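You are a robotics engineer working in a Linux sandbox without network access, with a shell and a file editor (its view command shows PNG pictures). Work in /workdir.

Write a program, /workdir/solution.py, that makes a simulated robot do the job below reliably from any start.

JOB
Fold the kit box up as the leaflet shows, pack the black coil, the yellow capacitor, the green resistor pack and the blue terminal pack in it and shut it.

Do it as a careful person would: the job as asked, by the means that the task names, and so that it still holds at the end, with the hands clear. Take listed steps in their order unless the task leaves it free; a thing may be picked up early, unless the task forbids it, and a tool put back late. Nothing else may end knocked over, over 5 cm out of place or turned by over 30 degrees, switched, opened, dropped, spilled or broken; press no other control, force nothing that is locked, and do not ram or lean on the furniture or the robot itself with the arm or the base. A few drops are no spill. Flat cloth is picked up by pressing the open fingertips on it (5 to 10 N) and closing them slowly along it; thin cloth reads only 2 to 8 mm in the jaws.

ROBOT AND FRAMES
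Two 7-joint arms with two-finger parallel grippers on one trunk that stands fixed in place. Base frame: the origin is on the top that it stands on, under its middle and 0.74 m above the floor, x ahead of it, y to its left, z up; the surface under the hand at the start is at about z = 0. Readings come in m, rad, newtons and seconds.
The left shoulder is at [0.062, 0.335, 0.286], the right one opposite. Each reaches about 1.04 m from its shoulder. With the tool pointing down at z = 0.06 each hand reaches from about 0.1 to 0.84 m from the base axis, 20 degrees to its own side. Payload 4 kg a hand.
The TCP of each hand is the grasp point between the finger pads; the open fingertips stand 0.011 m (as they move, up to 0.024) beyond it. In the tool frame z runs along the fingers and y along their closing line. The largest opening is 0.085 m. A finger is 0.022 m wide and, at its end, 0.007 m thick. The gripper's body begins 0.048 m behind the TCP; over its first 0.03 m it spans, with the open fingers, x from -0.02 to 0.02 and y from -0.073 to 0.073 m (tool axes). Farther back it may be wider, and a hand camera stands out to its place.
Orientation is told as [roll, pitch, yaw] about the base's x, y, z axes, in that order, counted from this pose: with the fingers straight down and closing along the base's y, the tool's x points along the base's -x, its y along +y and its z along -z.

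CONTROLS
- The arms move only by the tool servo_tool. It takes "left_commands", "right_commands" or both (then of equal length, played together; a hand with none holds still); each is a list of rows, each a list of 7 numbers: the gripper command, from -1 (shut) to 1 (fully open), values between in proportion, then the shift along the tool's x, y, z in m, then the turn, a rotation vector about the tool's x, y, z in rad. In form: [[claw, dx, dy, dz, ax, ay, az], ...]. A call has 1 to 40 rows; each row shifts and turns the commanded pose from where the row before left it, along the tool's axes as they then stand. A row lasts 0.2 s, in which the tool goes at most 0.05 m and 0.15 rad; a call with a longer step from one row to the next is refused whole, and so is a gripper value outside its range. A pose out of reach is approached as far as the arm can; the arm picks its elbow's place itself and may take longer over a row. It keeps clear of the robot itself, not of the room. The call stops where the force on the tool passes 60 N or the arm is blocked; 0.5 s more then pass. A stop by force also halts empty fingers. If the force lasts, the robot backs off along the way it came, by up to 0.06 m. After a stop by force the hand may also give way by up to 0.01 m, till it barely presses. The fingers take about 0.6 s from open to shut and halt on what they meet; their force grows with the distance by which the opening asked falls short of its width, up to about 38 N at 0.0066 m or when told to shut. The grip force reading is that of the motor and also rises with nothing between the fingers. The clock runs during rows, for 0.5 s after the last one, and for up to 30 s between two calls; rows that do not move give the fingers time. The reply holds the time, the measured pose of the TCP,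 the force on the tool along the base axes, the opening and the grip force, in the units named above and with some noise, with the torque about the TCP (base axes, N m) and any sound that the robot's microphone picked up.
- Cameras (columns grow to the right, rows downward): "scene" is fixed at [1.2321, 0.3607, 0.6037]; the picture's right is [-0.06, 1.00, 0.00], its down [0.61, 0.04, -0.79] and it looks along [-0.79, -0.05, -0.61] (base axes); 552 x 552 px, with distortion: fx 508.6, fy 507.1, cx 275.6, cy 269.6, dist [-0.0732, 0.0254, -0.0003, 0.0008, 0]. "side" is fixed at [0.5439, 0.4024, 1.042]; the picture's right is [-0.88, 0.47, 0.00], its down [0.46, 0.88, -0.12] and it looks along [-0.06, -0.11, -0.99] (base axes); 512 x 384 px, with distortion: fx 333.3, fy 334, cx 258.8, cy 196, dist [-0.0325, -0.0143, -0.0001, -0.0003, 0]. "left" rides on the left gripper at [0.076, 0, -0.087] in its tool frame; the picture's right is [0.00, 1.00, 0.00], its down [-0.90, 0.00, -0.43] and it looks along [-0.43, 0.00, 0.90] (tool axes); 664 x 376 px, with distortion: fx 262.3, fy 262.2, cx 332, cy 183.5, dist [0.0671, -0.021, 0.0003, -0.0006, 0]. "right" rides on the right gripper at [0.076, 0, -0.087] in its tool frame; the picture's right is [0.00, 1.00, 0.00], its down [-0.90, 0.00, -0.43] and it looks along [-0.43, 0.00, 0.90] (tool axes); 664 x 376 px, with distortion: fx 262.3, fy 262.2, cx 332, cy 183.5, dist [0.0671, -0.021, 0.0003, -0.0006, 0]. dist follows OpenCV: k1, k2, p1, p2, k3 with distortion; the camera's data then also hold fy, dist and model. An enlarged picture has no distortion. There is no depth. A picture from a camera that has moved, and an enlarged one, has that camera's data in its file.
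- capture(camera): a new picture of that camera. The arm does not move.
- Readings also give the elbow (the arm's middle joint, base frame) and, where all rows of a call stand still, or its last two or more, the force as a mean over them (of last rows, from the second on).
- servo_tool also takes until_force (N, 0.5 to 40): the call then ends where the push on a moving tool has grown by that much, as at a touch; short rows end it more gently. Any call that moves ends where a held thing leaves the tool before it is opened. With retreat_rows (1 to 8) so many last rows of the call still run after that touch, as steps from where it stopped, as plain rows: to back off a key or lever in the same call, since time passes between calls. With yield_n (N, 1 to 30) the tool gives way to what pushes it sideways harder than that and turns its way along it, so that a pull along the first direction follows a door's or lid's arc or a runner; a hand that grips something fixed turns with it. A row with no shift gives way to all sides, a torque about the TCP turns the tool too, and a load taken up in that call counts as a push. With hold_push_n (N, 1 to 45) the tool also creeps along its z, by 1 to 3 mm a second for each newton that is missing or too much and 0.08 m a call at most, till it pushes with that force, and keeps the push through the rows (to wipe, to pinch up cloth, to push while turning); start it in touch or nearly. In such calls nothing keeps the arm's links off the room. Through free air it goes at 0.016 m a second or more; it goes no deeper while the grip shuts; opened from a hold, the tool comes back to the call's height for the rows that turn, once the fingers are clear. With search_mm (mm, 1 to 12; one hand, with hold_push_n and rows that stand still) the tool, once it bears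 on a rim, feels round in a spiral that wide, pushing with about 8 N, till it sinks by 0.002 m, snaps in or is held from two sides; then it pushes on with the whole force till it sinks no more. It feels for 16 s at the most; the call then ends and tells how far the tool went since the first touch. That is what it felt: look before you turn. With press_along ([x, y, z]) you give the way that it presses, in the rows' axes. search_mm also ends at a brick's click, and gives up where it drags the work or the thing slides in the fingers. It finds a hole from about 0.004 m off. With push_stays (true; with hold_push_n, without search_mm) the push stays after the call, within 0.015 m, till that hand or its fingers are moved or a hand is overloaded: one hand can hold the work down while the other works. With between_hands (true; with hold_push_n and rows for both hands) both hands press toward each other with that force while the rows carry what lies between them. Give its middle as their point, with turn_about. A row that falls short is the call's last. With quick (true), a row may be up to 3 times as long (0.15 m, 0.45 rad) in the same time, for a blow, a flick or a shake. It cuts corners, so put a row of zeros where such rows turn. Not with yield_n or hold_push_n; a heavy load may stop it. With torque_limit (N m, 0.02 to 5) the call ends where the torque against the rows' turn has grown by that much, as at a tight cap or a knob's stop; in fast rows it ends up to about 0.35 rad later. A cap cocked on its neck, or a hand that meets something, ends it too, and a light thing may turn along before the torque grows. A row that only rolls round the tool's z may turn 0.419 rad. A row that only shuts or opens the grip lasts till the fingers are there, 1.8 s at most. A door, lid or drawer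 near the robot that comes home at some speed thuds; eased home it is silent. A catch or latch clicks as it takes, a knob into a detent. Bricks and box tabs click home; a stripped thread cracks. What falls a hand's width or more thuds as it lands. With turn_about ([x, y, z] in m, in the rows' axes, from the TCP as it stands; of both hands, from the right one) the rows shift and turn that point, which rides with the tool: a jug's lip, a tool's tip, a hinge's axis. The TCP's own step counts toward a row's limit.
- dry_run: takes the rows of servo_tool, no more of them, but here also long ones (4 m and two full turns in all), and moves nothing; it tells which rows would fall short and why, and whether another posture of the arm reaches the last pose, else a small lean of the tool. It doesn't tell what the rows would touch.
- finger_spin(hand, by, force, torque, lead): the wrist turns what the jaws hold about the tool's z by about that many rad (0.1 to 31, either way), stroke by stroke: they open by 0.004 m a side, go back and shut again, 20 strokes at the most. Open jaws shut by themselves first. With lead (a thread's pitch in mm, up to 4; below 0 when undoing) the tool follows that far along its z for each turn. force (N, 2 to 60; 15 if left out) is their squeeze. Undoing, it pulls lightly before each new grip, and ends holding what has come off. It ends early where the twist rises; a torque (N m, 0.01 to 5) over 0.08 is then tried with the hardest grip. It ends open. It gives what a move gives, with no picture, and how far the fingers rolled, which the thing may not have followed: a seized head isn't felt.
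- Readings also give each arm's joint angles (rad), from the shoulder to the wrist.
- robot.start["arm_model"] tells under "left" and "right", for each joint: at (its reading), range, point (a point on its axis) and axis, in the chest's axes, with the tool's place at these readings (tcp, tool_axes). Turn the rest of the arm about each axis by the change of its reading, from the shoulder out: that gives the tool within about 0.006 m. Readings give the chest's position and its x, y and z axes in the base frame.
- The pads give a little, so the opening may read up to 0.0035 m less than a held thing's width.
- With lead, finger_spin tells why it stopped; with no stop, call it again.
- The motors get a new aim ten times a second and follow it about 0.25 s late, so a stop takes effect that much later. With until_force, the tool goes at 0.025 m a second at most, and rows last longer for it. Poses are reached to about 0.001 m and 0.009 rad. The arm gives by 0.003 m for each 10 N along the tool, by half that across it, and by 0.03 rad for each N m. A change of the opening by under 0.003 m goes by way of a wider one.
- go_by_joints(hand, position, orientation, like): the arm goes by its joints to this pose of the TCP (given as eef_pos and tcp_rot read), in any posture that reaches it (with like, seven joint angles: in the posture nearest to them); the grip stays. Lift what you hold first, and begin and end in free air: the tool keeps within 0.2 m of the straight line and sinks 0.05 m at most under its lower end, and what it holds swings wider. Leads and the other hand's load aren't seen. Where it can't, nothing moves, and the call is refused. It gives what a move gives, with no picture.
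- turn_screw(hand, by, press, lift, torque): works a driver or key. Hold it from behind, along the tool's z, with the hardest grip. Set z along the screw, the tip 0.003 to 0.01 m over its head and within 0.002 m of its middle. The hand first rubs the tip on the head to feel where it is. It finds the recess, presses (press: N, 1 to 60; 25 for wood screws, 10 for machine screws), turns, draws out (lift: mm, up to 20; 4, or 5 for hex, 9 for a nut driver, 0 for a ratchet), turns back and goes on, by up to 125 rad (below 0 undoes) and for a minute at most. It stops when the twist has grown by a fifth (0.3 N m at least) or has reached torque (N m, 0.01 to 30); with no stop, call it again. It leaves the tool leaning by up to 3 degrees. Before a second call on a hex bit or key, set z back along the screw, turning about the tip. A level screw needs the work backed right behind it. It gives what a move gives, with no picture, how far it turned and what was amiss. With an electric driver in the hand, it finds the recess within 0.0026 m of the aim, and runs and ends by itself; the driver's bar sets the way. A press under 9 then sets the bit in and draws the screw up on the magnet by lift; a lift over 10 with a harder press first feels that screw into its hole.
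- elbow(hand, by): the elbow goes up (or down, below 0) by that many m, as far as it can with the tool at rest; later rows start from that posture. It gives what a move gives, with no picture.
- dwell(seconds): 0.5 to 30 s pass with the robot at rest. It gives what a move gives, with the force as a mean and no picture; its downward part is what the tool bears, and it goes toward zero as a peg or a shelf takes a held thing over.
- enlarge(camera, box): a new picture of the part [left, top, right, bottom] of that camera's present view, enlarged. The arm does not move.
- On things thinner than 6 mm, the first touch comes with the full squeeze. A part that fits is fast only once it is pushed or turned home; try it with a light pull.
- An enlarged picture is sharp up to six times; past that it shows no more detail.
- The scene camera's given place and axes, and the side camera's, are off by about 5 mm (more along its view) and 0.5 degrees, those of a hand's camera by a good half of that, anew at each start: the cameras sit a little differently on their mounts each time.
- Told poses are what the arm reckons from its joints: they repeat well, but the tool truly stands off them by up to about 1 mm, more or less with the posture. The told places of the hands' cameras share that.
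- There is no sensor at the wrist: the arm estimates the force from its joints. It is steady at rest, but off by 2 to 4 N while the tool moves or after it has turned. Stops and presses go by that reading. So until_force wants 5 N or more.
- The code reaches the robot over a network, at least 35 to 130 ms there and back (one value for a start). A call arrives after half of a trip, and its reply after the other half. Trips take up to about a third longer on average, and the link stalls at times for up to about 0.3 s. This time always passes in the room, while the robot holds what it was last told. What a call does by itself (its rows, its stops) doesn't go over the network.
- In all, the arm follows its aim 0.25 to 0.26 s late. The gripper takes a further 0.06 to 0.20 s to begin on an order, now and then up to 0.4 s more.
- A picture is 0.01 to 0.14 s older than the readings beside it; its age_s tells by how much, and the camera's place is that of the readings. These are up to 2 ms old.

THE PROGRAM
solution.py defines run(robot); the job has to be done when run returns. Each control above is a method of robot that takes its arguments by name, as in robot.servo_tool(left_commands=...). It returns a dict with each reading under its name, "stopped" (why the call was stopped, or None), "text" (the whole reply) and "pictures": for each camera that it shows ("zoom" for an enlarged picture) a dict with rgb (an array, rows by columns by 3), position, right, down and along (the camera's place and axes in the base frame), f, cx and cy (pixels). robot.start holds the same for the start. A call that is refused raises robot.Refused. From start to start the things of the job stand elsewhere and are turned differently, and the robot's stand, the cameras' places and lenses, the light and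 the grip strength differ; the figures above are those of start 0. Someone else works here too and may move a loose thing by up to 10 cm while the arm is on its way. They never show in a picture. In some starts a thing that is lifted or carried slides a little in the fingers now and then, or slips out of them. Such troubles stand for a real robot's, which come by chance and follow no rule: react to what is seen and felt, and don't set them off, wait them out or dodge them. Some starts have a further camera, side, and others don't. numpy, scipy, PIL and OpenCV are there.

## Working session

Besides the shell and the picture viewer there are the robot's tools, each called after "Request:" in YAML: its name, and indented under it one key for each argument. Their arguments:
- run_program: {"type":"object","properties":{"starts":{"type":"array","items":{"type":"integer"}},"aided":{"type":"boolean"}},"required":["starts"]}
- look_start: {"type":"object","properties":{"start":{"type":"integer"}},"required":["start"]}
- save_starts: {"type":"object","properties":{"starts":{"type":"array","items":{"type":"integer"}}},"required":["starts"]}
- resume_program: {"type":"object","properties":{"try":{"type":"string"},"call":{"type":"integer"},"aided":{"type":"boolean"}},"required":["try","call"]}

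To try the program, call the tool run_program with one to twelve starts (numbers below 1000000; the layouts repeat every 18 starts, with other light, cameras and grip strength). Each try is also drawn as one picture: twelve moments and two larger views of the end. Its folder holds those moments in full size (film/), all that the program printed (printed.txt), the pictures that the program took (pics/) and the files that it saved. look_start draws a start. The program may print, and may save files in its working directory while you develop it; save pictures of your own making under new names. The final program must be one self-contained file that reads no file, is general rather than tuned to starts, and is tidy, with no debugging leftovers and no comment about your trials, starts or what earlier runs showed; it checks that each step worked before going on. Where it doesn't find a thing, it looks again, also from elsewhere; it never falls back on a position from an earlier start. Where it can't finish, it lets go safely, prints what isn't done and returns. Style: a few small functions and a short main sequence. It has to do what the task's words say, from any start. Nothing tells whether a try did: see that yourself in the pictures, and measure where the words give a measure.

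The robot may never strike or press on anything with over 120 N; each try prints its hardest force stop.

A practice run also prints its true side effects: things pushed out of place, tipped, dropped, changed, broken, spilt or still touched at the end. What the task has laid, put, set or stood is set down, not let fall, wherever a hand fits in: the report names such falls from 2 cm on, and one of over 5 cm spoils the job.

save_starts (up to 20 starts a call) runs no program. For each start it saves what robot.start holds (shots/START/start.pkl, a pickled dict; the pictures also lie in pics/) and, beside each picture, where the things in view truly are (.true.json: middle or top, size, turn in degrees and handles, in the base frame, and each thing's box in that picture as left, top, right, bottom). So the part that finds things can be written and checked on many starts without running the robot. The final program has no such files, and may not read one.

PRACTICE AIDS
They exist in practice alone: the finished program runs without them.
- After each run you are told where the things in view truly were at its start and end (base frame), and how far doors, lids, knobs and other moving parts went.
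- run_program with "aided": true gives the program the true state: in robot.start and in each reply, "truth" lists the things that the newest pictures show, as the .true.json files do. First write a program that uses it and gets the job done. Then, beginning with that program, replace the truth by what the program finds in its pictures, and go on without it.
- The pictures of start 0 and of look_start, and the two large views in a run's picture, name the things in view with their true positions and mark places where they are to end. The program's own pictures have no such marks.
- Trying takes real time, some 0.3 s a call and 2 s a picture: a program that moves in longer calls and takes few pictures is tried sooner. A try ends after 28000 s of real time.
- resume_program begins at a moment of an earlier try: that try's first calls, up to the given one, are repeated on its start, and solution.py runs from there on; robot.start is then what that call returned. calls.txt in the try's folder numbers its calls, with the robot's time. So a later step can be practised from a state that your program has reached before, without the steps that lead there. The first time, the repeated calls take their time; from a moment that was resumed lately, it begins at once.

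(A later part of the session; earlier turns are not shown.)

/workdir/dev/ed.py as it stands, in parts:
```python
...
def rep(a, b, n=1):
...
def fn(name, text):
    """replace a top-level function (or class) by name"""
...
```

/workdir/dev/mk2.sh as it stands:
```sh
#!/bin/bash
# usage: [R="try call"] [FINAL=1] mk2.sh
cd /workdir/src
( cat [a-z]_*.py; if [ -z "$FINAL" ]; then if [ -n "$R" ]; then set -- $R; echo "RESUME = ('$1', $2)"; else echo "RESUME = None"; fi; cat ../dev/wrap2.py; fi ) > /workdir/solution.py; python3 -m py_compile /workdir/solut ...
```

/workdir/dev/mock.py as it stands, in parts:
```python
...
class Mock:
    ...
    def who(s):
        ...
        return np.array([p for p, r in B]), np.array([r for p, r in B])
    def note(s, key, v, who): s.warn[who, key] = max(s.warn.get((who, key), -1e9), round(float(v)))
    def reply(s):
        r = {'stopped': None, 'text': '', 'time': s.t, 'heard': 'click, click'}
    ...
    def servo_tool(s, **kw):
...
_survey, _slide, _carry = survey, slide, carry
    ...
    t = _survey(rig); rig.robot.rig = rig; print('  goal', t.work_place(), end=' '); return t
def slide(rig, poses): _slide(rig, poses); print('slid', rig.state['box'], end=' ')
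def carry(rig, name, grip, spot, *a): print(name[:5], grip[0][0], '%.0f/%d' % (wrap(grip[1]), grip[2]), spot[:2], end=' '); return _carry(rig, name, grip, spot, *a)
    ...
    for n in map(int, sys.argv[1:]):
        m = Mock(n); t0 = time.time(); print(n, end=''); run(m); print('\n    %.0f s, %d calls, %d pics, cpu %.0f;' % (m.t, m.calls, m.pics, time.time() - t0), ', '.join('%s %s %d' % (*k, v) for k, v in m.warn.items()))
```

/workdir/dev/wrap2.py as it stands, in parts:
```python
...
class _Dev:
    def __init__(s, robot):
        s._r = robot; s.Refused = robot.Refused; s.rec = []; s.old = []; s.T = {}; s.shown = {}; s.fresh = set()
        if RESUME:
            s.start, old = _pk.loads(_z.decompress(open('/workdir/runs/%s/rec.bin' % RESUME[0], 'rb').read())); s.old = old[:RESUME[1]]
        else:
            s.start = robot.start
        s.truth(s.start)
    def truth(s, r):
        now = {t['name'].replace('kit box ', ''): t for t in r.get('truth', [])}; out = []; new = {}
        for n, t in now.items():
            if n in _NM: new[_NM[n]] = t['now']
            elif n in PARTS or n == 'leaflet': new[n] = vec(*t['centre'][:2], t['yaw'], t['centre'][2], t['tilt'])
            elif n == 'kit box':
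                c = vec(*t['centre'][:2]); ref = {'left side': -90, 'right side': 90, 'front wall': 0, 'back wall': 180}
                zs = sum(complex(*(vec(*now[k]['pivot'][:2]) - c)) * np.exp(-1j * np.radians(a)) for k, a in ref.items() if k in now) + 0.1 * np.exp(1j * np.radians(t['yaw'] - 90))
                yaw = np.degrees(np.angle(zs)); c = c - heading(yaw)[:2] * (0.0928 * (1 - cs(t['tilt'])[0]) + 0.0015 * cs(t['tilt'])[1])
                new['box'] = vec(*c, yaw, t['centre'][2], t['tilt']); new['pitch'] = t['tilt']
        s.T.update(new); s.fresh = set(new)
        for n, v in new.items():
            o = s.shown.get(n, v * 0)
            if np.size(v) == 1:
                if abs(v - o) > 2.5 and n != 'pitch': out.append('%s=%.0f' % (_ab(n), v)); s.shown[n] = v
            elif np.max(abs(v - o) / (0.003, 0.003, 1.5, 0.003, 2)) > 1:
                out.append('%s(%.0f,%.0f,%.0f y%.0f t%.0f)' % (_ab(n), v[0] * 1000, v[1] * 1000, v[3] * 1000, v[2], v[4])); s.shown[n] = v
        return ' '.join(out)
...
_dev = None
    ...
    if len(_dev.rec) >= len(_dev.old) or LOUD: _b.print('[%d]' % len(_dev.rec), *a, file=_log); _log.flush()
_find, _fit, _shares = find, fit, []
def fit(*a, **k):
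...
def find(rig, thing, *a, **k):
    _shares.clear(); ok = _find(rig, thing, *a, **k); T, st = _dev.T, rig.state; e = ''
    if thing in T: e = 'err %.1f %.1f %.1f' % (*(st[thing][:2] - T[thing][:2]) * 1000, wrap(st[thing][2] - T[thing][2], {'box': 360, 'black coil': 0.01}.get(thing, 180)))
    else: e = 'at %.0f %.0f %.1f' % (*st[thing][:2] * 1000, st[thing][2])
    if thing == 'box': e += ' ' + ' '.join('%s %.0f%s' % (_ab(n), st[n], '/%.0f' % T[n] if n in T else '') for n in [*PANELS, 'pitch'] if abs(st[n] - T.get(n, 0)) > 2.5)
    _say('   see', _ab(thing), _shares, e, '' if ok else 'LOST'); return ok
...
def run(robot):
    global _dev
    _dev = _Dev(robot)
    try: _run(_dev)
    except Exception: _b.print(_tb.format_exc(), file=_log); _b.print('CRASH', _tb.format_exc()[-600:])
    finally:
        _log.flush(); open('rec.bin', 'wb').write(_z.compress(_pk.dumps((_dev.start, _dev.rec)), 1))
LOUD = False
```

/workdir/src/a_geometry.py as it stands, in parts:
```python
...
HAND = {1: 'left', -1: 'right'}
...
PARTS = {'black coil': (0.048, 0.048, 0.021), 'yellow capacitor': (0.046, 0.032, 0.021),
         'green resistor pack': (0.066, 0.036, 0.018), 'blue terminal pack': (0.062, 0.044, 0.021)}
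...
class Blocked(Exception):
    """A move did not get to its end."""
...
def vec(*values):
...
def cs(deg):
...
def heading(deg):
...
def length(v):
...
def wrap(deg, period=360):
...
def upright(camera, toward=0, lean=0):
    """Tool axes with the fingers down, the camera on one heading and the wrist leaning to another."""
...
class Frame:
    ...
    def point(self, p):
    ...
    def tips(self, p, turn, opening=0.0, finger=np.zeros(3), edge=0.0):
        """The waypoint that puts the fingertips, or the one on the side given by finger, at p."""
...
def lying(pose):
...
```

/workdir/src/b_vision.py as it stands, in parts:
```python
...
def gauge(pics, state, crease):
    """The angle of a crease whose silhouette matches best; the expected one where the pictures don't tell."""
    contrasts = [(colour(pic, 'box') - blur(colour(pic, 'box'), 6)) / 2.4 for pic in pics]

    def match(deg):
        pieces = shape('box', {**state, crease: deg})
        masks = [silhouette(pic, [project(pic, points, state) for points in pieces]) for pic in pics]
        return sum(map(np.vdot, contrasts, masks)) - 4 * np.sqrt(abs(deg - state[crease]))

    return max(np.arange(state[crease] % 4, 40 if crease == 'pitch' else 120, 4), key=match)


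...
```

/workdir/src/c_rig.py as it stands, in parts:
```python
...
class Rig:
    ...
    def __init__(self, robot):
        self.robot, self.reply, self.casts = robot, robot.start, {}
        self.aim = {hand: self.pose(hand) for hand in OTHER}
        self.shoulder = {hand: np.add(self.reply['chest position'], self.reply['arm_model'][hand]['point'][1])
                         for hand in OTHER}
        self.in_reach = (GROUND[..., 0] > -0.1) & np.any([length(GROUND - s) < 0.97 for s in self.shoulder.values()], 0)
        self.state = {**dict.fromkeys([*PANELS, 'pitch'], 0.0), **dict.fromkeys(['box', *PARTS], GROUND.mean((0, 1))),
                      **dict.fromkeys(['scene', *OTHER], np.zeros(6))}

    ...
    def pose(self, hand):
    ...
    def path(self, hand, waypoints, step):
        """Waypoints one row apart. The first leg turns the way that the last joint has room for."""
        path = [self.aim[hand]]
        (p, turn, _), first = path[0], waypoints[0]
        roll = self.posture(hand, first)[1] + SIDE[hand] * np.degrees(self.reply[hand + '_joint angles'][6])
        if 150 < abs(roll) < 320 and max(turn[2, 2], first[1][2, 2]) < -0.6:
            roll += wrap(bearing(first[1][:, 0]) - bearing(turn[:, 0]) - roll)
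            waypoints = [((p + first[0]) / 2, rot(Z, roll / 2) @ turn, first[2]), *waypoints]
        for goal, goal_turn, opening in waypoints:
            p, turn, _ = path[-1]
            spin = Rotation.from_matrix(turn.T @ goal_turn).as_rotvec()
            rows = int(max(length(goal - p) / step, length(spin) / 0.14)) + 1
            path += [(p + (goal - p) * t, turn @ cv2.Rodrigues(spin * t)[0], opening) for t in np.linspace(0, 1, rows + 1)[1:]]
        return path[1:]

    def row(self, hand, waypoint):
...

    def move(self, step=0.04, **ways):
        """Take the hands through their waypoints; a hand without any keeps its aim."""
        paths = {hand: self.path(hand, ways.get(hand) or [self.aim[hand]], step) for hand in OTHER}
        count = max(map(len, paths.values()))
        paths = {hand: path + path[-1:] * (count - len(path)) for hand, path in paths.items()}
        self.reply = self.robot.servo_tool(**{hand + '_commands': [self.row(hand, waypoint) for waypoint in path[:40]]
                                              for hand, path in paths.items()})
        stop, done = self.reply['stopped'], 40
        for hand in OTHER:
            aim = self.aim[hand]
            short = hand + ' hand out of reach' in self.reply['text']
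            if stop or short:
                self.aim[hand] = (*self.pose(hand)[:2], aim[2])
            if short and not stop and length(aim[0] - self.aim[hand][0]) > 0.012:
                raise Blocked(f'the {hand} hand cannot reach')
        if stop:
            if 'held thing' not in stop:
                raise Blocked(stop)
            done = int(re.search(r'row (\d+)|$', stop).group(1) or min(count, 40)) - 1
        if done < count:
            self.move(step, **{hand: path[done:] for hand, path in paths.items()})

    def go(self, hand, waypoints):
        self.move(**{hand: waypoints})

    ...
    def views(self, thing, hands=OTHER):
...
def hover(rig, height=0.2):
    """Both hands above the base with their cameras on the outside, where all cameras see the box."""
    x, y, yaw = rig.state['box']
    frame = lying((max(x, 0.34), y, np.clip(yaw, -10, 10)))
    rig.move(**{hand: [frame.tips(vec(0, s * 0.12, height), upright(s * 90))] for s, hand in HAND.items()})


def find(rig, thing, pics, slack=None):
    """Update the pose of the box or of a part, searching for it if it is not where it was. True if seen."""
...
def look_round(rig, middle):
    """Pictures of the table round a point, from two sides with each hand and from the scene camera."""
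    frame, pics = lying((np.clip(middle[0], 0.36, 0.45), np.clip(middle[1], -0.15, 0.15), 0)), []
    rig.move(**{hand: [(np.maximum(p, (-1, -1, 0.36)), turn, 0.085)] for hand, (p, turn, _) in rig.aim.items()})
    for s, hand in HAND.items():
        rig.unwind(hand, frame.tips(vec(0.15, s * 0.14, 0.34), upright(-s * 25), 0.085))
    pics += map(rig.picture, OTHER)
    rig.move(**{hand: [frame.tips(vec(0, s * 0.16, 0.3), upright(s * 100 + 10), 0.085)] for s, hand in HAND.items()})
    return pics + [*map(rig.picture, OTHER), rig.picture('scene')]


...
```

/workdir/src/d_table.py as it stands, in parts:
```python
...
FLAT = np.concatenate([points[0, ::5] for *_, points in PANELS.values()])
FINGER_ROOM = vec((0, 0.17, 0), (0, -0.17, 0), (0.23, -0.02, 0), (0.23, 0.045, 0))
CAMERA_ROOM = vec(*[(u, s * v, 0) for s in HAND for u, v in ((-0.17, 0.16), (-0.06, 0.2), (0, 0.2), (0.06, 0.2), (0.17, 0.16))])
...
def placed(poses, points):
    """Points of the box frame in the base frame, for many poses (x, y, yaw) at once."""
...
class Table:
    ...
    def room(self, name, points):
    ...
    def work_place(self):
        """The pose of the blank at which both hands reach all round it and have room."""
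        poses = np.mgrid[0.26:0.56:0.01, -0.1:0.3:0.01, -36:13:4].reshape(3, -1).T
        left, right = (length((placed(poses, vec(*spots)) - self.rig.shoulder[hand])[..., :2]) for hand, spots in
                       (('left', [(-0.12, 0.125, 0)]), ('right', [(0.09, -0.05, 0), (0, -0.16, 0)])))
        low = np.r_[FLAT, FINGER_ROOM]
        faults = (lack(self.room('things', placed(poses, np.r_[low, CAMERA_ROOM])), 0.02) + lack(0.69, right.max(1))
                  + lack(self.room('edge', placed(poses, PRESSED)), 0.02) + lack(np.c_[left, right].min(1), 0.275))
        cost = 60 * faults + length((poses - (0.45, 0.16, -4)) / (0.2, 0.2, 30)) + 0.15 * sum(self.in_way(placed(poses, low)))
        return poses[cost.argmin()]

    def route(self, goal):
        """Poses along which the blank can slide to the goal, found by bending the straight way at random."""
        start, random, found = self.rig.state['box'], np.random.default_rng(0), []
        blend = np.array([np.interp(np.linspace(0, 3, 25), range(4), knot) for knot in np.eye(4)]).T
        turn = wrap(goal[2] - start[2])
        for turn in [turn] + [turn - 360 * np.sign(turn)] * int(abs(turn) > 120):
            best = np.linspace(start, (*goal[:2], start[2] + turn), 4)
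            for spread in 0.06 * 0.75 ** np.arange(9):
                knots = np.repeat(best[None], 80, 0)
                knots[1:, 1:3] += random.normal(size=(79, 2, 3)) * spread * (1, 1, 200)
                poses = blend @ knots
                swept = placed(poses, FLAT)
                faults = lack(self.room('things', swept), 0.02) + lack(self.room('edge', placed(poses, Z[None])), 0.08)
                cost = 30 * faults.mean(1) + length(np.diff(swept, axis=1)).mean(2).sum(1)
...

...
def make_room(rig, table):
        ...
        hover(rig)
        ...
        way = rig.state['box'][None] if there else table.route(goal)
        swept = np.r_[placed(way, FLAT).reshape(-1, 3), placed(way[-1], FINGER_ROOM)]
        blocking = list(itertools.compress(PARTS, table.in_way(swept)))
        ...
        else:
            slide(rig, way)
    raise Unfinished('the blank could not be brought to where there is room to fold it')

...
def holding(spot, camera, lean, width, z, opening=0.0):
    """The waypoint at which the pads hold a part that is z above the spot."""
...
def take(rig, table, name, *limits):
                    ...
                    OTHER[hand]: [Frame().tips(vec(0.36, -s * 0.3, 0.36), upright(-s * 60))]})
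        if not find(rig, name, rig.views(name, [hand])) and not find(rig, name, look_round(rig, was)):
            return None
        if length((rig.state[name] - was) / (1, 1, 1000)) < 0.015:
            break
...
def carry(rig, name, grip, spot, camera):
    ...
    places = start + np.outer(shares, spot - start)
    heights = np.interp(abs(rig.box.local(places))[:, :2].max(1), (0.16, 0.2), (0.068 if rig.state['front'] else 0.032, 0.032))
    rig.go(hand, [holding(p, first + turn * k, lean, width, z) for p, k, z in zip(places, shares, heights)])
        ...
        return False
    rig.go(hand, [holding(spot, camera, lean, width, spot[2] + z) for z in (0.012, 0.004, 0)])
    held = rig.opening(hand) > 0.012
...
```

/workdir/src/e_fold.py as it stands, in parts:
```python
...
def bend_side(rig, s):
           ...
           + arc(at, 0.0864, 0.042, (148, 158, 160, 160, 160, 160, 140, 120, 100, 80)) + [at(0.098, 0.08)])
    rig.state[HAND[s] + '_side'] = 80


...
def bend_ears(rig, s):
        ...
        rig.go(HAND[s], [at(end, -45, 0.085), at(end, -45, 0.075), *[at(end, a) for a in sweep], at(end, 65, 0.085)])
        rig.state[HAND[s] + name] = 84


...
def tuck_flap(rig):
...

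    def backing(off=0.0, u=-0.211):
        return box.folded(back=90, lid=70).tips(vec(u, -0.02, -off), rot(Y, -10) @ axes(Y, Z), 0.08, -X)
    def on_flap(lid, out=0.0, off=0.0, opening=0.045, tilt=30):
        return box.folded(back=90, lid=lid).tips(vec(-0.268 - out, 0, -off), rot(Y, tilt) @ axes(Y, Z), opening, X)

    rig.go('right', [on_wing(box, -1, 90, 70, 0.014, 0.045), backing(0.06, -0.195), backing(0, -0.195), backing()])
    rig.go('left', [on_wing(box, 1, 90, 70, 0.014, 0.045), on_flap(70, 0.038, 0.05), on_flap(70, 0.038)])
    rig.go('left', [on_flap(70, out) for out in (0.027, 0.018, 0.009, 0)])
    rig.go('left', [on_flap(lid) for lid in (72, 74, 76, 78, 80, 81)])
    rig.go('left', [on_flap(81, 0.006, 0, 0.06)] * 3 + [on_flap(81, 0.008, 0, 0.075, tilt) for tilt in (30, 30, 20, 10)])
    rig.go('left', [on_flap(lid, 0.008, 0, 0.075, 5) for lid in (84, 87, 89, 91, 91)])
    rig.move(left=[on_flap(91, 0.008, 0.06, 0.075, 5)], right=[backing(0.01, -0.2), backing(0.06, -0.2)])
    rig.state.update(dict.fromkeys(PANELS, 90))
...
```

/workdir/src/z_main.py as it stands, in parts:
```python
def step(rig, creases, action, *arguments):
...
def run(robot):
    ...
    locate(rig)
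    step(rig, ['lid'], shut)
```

```bash
cd /workdir; grep -E "see box|STOP|heard|reach|carry|take|lock_front:17" runs/035_start13/log.txt | cut -c1-150 | awk -F'see box' '{k=$1} k!=p{print} {p=k}'; sed -n 19,34p runs/035_start10/log.txt | cut -c1-150
```

```text
[1]    see box [0.01, 0.86] err 16.1 -10.7 -0.3  
[11]    see box [0.87] err -0.5 0.8 0.0  
[12]    see box [0.88] err -0.6 0.8 0.1  
[16]    see box [0.79] err 0.2 0.4 0.0  
[24]    see box [0.8] err 0.1 0.2 0.2  
[29]    see box [0.66] err 0.7 -0.1 0.2  
[37]    see box [0.74] err 0.3 1.3 0.1 ls 80/74 lfe 0/-12 lbe 0/-12 
[41]    see box [0.66] err 1.0 1.3 0.2 ls 111/74 lfe 0/-12 lbe 0/-12 
[49]    see box [0.58] err 1.3 1.7 0.3 ls 111/74 lfe 0/-12 lbe 0/-12 rfe 0/-11 rbe 0/-11 
[53]    see box [0.6] err 0.1 1.6 0.5 ls 112/74 lfe 0/-12 lbe 0/-12 rfe 0/-11 rbe 0/-11 
[60]    see box [0.63] err 0.9 0.5 0.1 ls 111/68 rfe 0/-11 rbe 0/-11 
[64]    see box [0.6] err 0.7 -0.6 -0.2 ls 110/68 rs 77/74 rfe 0/-11 rbe 0/-11 
[71]    see box [0.72] err 0.2 0.5 0.1 ls 110/68 
[76]    see box [0.74] err -0.3 1.6 0.2 ls 110/75 
[85] 162s lock_front:17 L0 F3,-5,-1 R9 F2,0,8 | box(438,181,2 y-4 t0) inner=109 top=71
[86] 166s lock_front:18 L0 F3,-4,-1 R0 F2,-5,28 heard:click, click | top=85 inner=94
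[91]    see box [0.8] err -0.2 1.0 0.2 top 90/86 inner 90/93 
[96]    see box [0.57] err 2.5 0.9 0.0 front 86/90 top 90/86 inner 90/95 rbe 79/83 
[103]    see box [0.86] err 0.9 3.1 0.4 front 86/90 top 90/85 inner 90/96 back 38/1 lid 17/24 ls 92/89 rbe 81/85 
[113]    see box [0.82] err 0.9 2.4 0.1 front 85/90 top 90/85 inner 90/96 back 37/1 rbe 81/85 
[118]    see box [0.67] err -1.6 1.3 0.2 top 90/84 inner 90/96 flap 40/42 lw 53/50 rw 56/52 
[119] 243s take:5 L85 F5,-5,-1 R0 F5,1,4 | 
[122] 247s take:15 L48 F2,-6,-3 R0 F5,1,4 | 
[123] 250s carry:9 L48 F2,-3,-2 R0 F5,0,4 | black(408,215,79 y-131 t0)
[124] 252s carry:12 L48 F3,-4,-4 R0 F5,0,5 | black(409,215,14 y-131 t0)
[125] 254s carry:14 L56 F2,-5,-4 R0 F4,1,5 | 
[131] 263s take:5 L85 F2,-4,-2 R0 F4,0,4 | 
[134] 267s take:15 L32 F3,-6,-2 R0 F4,0,4 | 
[135] 271s carry:9 L32 F3,-5,-1 R0 F4,-0,4 | yello(403,154,79 y-139 t0)
[136] 272s carry:12 L32 F3,-4,-1 R0 F4,-0,4 | yello(402,154,15 y-139 t0)
[137] 274s carry:14 L40 F3,-4,-2 R0 F4,-0,4 | 
[143] 284s take:5 L85 F2,-4,-3 R0 F6,-1,5 | 
[146] 288s take:15 L36 F2,-5,-3 R0 F7,-0,5 | 
[147] 290s carry:9 L36 F2,-5,-2 R0 F6,-0,5 | green(471,145,78 y-49 t0)
[148] 292s carry:12 L36 F4,-5,-2 R0 F6,-0,5 | green(471,144,13 y-49 t0)
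[149] 295s carry:14 L44 F2,-6,-3 R0 F6,-0,5 | 
[155] 304s take:5 L85 F4,-6,-3 R0 F5,1,3 | 
[158] 309s take:15 L44 F3,-5,-2 R0 F5,1,3 | 
[159] 310s carry:9 L44 F2,-5,-3 R0 F5,1,4 | blue(738,226,43 y171 t0)
[160] 312s carry:12 L44 F2,-6,-4 R0 F5,2,4 | blue(738,226,11 y171 t0)
[161] 314s carry:14 L52 F4,-5,-3 R0 F5,1,4 | 
[167] 323s take:5 L85 F3,-6,-1 R0 F6,0,6 | 
[170] 327s take:15 L44 F2,-6,-2 R0 F6,0,6 | 
[171] 330s carry:9 L44 F4,-4,-3 R0 F6,-0,6 | blue(476,217,79 y-139 t0)
[172] 332s carry:12 L44 F3,-4,-4 R0 F6,0,6 | blue(475,217,14 y-139 t0)
[173] 335s carry:14 L52 F2,-5,-3 R0 F6,-0,5 | 
[181]    see box [0.66] err -1.5 1.3 0.2 top 89/84 inner 90/96 flap 40/42 lw 53/50 rw 55/52 
[199]    see box [0.61] err -0.8 1.1 0.3 base 90 top 90/83 inner 90/96 flap 90/32 
[19]    see black [0.3, 0.29] err 0.1 1.4 -0.0 LOST
[20] 33s look_round:3 L85 F-1,-0,-2 R85 F-2,3,-4 | 
[21] 35s look_round:5 L85 F1,-0,-3 R85 F-2,2,-3 | 
[22] look_round REFUSED it found no way there; nothing moved
[23] 38s look_round:5 L85 F1,-1,-3 R85 F-1,1,-6 right hand out of reach,:row 11 (row 11: joint 6 at its end (1 is at the shoulder); short by 0.008 m a
[26] 42s look_round:7 L85 F-1,-0,-0 R85 F-1,1,-4 | 
[29]    see black [0.47, 0.48] err 0.5 2.0 -0.0 
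[30] 49s take:15 L48 F1,0,-2 R85 F-2,2,-3 | 
[31] 52s carry:9 L48 F2,-2,-4 R85 F-2,2,-3 | black(795,134,42 y145 t0)
[32] 53s carry:12 L48 F-1,0,-3 R85 F-2,2,-4 | black(795,133,11 y145 t0)
[33] 55s carry:14 L56 F0,1,-3 R85 F-1,2,-3 | 
[34] 57s rise:3 L56 F-0,-1,-3 R85 F-2,2,-4 | 
[35] 60s hover:4 L0 F-0,-1,-1 R0 F-2,2,-4 | 
[38]    see box [0.84] err 1.0 0.7 -0.0  
[39]    see black [0.91] err 0.3 1.2 -0.0 
[39]    see yello [0.75] err 2.0 2.1 -2.0 
```

```bash
cd /workdir; ls runs/035_start10/pics | grep png | sed -n 10,20p | tr '\n' ' '; python3 dev/vis.py 3 440 runs/035_start10/pics/018_zoom.png runs/035_start10/pics/019_left.png runs/035_start0/pics/165_left.png runs/035_start0/pics/079_zoom.png runs/035_start0/pics/080_left.png runs/035_start0/pics/081_right.png runs/035_start0/pics/208_zoom.png runs/035_start0/pics/209_left.png runs/035_start0/pics/210_right.png
```

```text
012_scene.png 013_zoom.png 016_zoom.png 017_left.png 018_right.png 019_scene.png 021_zoom.png 022_left.png 029_left.png 030_right.png 032_left.png Traceback (most recent call last):
  File "/workdir/dev/vis.py", line 28, in <module>
    sheet(sys.argv[3:], '/workdir/tmp/a.png', int(sys.argv[1]), int(sys.argv[2]))
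    ~~~~~^^^^^^^^^^^^^^^^^^^^^^^^^^^^^^^^^^^^^^^^^^^^^^^^^^^^^^^^^^^^^^^^^^^^^^^^
  File "/workdir/dev/vis.py", line 18, in sheet
    ims = [Image.open(f).convert('RGB') for f in files]
           ~~~~~~~~~~^^^
    fp = builtins.open(filename, "rb")
FileNotFoundError: [Errno 2] No such file or directory: 'runs/035_start10/pics/018_zoom.png'
```

View /workdir/tmp/a.png

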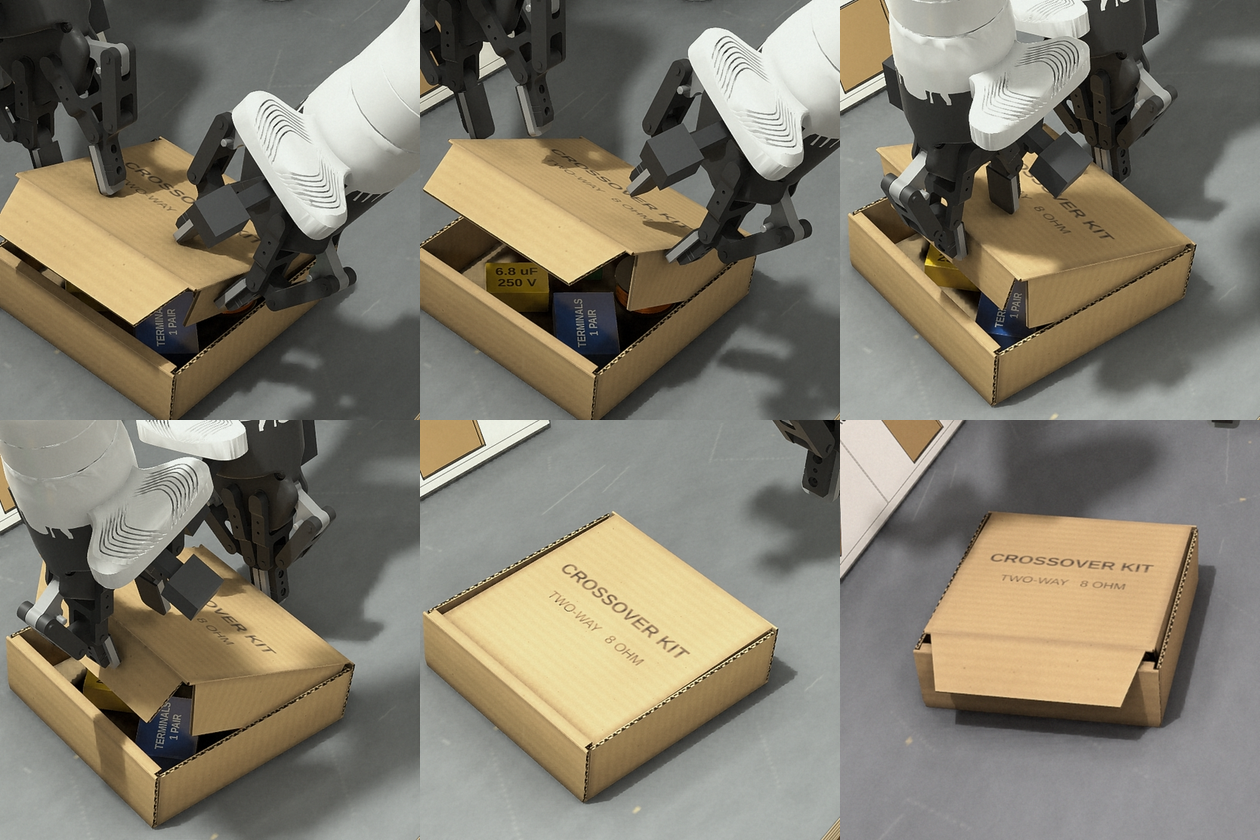

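```bash
cd /workdir; cat > dev/pv.py <<'E'
"""pv.py cols width run:call,call ...  -> tmp/a.png"""
import sys, pickle, zlib, numpy as np, cv2
from PIL import Image
def load(run): return pickle.loads(zlib.decompress(open('/workdir/runs/%s_start%s/rec.bin' % tuple(run.split('_')), 'rb').read()))
def sheet(ims, cols, w):
    ims = [Image.fromarray(i) for i in ims]; ims = [i.resize((int(i.width * k), int(i.height * k)), Image.LANCZOS) for i in ims for k in [min(w / i.width, 0.75 * w / i.height)]]
    rows = [ims[i:i + cols] for i in range(0, len(ims), cols)]; im = Image.new('RGB', (max(sum(i.width for i in r) for r in rows), sum(max(i.height for i in r) for r in rows))); y = 0
    for r in rows:
        x = 0
        for i in r: im.paste(i, (x, y)); x += i.width
        y += max(i.height for i in r)
    im.save('/workdir/tmp/a.png')
if __name__ == '__main__':
    ims = []
    for a in sys.argv[3:]:
        run, calls = a.split(':'); rec = load(run)[1]
        ims += [p['rgb'] for c in calls.split(',') for p in rec[int(c) - 1][2]['pictures'].values()]
    sheet(ims, int(sys.argv[1]), int(sys.argv[2]))
E
python3 dev/pv.py 3 440 035_10:18,19 035_0:165,79,80,81,208,209,210; ls -la runs/035_start0/rec.bin; df -h /workdir | tail -1; head -24 runs/035_start10/calls.txt | cut -c1-100 | tail -8
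```

```text
-rw-r--r-- 1 agent agent 55362005 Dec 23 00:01 runs/035_start0/rec.bin
/dev/vda        252G  2.3G   79G   3% /
17 30.1 s servo_tool
18 30.2 s enlarge
19 30.3 s capture
20 32.6 s servo_tool
21 34.6 s go_by_joints
22 37.8 s servo_tool
23 37.8 s capture
24 37.9 s capture
```

View /workdir/tmp/a.png

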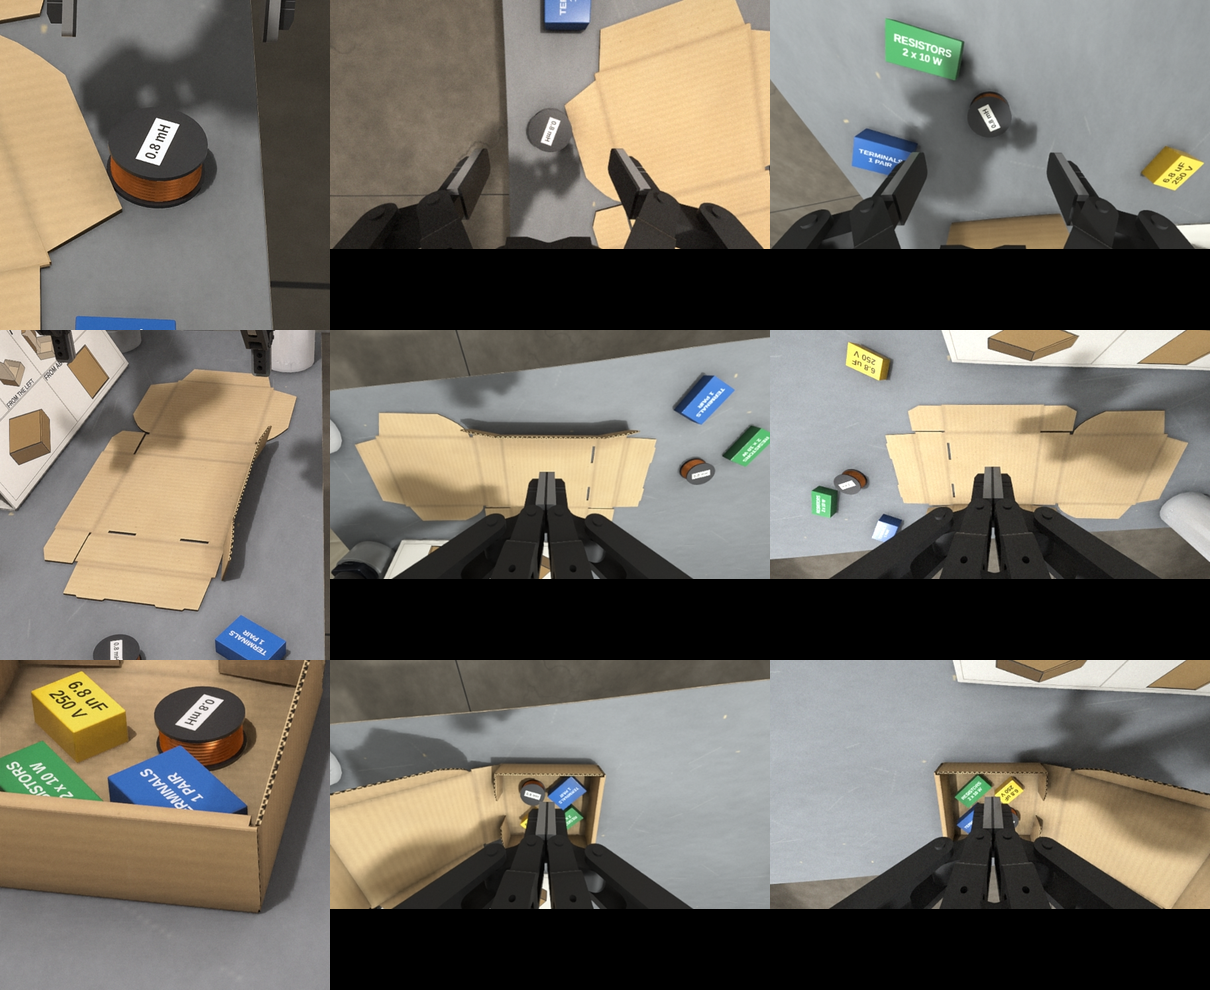

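```bash
cd /workdir; grep -h -o "stopped[^|]*touch[^|]*\|stopped[^|]*push[^|]*" runs/0[0-3]*/log.txt runs/0[0-3]*/printed.txt 2>/dev/null | head -3; cd src; PYTHONPATH=../dev python3 - <<'E'
from ed import *
fn('slide', '''
def slide(rig, table, poses):
    """Slide the flat blank as far along the poses as the arms can without crossing. A fingertip of each
    hand clamps it by its edges; where an edge is off the table, they drag it from above."""
    strokes = [(k, poses[np.cumsum(k * cs(poses[:, 2])[0] < -0.2) == 0]) for k in HAND]
    k, poses = max(strokes, key=lambda stroke: len(stroke[1]))
    wide, tight = (0.146, 0.134) if table.room('edge', placed(poses[0], EDGES)) > 0.005 else (0.07, 0.07)

    def at(pose, s, out, z):
        finger = abs(heading(pose[2])) @ (0.007, 0.011, 0)
        return Frame().tips(lying(pose).point(vec(0, k * s * (out + finger), z)), upright(0))

    def both(poses, out, *heights):
        return {hand: [at(pose, s, out, z) for pose in poses for z in heights] for s, hand in HAND.items()}

    rig.move(**both(poses[:1], wide, 0.08, 0.03))
    if rig.move(touch=25, **both(poses[:1], wide, -0.0007)):
        raise Blocked('something is in the way of the fingers')
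    rig.move(0.01, **both([poses[0], *poses[::3], poses[-1]], tight, -0.0007))
    rig.move(**both(poses[-1:], wide, 0, 0.002, 0.05))
    rig.state['box'] = vec(*poses[-1, :2], wrap(poses[-1, 2]))
''')
rep("FINGER_ROOM = vec((0, 0.17, 0), (0, -0.17, 0), (0.23, -0.02, 0), (0.23, 0.045, 0))", "EDGES = vec((0, 0.15, 0), (0, -0.15, 0))\nSLID = np.r_[FLAT, 1.13 * EDGES]\nFINGER_ROOM = vec((0.23, -0.02, 0), (0.23, 0.045, 0))")
rep("low = np.r_[FLAT, FINGER_ROOM]", "low = np.r_[SLID, FINGER_ROOM]")
rep("swept = placed(poses, FLAT)", "swept = placed(poses, SLID)")
rep("swept = np.r_[placed(way, FLAT)", "swept = np.r_[placed(way, SLID)")
rep("slide(rig, way)", "slide(rig, table, way)")
rep('''    def move(self, step=0.04, **ways):
        """Take the hands through their waypoints; a hand without any keeps its aim."""''', '''    def move(self, step=0.04, touch=None, **ways):
        """Take the hands through their waypoints; a hand without any keeps its aim.
        Returns True if the move ended early at a touch of the given force."""''')
rep('''        self.reply = self.robot.servo_tool(**{hand + '_commands': [self.row(hand, waypoint) for waypoint in path[:40]]
                                              for hand, path in paths.items()})
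''', '''        rows = {hand + '_commands': [self.row(hand, waypoint) for waypoint in path[:40]] for hand, path in paths.items()}
        self.reply = self.robot.servo_tool(**rows, **({'until_force': touch} if touch else {}))
        self.clicks += str(self.reply.get('heard')).count('click')
''')
rep('''            if 'held thing' not in stop:
                raise Blocked(stop)
''', '''            if 'held thing' not in stop:
                if touch:
                    return True
                raise Blocked(stop)
''')
rep('''        if done < count:
            self.move(step, **{hand: path[done:] for hand, path in paths.items()})

    def go(self, hand, waypoints):
        self.move(**{hand: waypoints})''', '''        return done < count and self.move(step, touch, **{hand: path[done:] for hand, path in paths.items()})

    def go(self, hand, waypoints, touch=None):
        return self.move(touch=touch, **{hand: waypoints})''')
rep("self.robot, self.reply, self.casts = robot, robot.start, {}", "self.robot, self.reply, self.casts, self.clicks = robot, robot.start, {}, 0")
rep("upright(s * 90))] for s, hand in HAND.items()})\n\n\ndef find", "upright(s * 90), 0.085)] for s, hand in HAND.items()})\n\n\ndef find")
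rep("frame.tips(vec(0.15, s * 0.14, 0.34), upright(-s * 25), 0.085)", "frame.tips(vec(0.13, s * 0.14, 0.32), upright(-s * 25), 0.085)")
rep("np.arange(state[crease] % 4, 40 if crease == 'pitch' else 120, 4)", "np.arange(state[crease], -4, -4)")
rep('''        if not find(rig, name, rig.views(name, [hand])) and not find(rig, name, look_round(rig, was)):
            return None
        if length(''', '''        if not find(rig, name, rig.views(name, [hand])):
            if not find(rig, name, look_round(rig, was)):
                return None
        elif length(''')
rep("(0.068 if", "(0.075 if")
rep("rig.go(hand, [holding(spot, camera, lean, width, spot[2] + z) for z in (0.012, 0.004, 0)])", "rig.go(hand, [holding(spot, camera, lean, width, spot[2])], touch=12)")
rep("    rig.state[HAND[s] + '_side'] = 80\n", "    rig.state.update({HAND[s] + '_side': 74, HAND[s] + '_front_ear': -11, HAND[s] + '_back_ear': -11})\n")
rep("        rig.state[HAND[s] + name] = 84\n", "        rig.state.update({HAND[s] + name: 84, HAND[s] + '_side': 68})\n")
rep("def backing(off=0.0, u=-0.211):", "def backing(off=0.0, u=-0.214):")
rep("vec(-0.268 - out, 0, -off)", "vec(-0.264 - out, 0, -off)")
rep("on_flap(70, 0.038, 0.05), on_flap(70, 0.038)]", "on_flap(70, 0.042, 0.05), on_flap(70, 0.042)]")
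rep("[on_flap(81, 0.006, 0, 0.06)] * 3 + [on_flap(81, 0.008, 0, 0.075, tilt)", "[on_flap(81, 0.008, 0, 0.06)] * 3 + [on_flap(81, 0.012, 0, 0.075, tilt)")
rep("on_flap(lid, 0.008, 0, 0.075, 5) for lid in (84, 87, 89, 91, 91)", "on_flap(lid, 0.012, 0, 0.075, 5) for lid in (84, 87, 89, 91, 91)")
rep("on_flap(91, 0.008, 0.06, 0.075, 5)", "on_flap(91, 0.012, 0.06, 0.075, 5)")
rep("step(rig, ['lid'], shut)", "step(rig, ['lid', 'flap', 'left_wing', 'right_wing'], shut)")
E
cd ..; python3 - <<'E'
s=open('dev/wrap2.py').read()
s=s.replace("""    _shares.clear(); ok = _find(rig, thing, *a, **k); T, st = _dev.T, rig.state; e = ''
""","""    _shares.clear(); was = dict(rig.state); ok = _find(rig, thing, *a, **k); T, st = _dev.T, rig.state; e = ''
    _finds.append(dict(n=len(_dev.rec), who=_sys._getframe(2).f_code.co_name, thing=thing, was=was, now=dict(st), T=dict(T), casts=rig.casts, slack=(a[1:] or [None])[0], pics=[{k: v for k, v in p.items() if k not in ('tones', 'table', 'box', *PARTS)} for p in a[0]]))
""").replace("_find, _fit, _shares = find, fit, []","_find, _fit, _shares, _finds = find, fit, [], []").replace("_pk.dumps((_dev.start, _dev.rec))","_pk.dumps((_dev.start, _dev.rec, _finds))").replace("s.start, old = _pk","s.start, old, *_ = _pk")
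s=s.replace("""            elif np.max(abs(v - o) / (0.003, 0.003, 1.5, 0.003, 2)) > 1:""","""            elif np.max(abs(v - o) / ((0.003, 0.003, 1.5, 0.003, 2) if n not in PARTS else (0.012, 0.012, 8, 0.003, 3))) > 1:""")
open('dev/wrap2.py','w').write(s)
s=open('dev/mock.py').read()
s=s.replace("def slide(rig, poses): _slide(rig, poses);","def slide(rig, *a): _slide(rig, *a);").replace("""', '.join('%s %s %d' % (*k, v) for k, v in m.warn.items()))""","""', '.join('%s %s %d' % (*k, v) for k, v in list(m.warn.items())[:14]))""")
s=s.replace("    def note(s, key, v, who): s.warn","    def note(s, key, v, who):\n        who = who.split(':')[0][:12]; s.warn")
open('dev/mock.py','w').write(s)
E
python3 dev/mock.py 10 5 1; dev/mk2.sh
```

```text
10  goal [ 0.45  0.16 -4.  ] black l -1/15 [0.825 0.33 ] blue  l -1/15 [0.795 0.135] slid [  0.422   0.119 -79.387] slid [ 0.45  0.16 -4.  ] black l -2/15 [0.443 0.2  ] yello l 21/15 [0.44  0.132] green l -26/25 [0.69 0.09] green l -21/0 [0.508 0.129] blue  l -15/15 [0.511 0.197] 
    408 s, 127 calls, 104 pics, cpu 17; slide left j4 144, set_tray_dow left j6 114, hover right j7 225
5  goal [ 0.46  0.17 -4.  ] black l -1/15 [0.78 0.21] green l 21/25 [0.795 0.015] slid [ 0.46  0.17 -4.  ] black l -11/15 [0.451 0.213] yello l 16/25 [0.72  0.165] yello l 76/0 [0.449 0.145] green l -26/25 [0.705 0.12 ] green l -19/0 [0.517 0.143] blue  l -62/15 [0.519 0.211] 
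    409 s, 129 calls, 105 pics, cpu 17; set_tray_dow left j6 114, hover right j7 226
1  goal [ 0.45  0.16 -4.  ] yello l -80/15 [0.81 0.33] slid [ 0.45  0.16 -4.  ] black l -1/25 [0.705 0.165] black l -15/0 [0.451 0.191] yello l -0/15 [0.447 0.123] green l -86/0 [0.515 0.119] blue  l -73/15 [0.519 0.187] 
    381 s, 115 calls, 94 pics, cpu 16; set_tray_dow left j6 114, hover right j7 226
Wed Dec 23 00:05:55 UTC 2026
```

```bash
cd /workdir/src; sed -i 's/if 150 < abs(roll) < 320/if 110 < abs(roll) < 320/' c_rig.py; cd ..; dev/mk2.sh
```

```text
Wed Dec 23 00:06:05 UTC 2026
```

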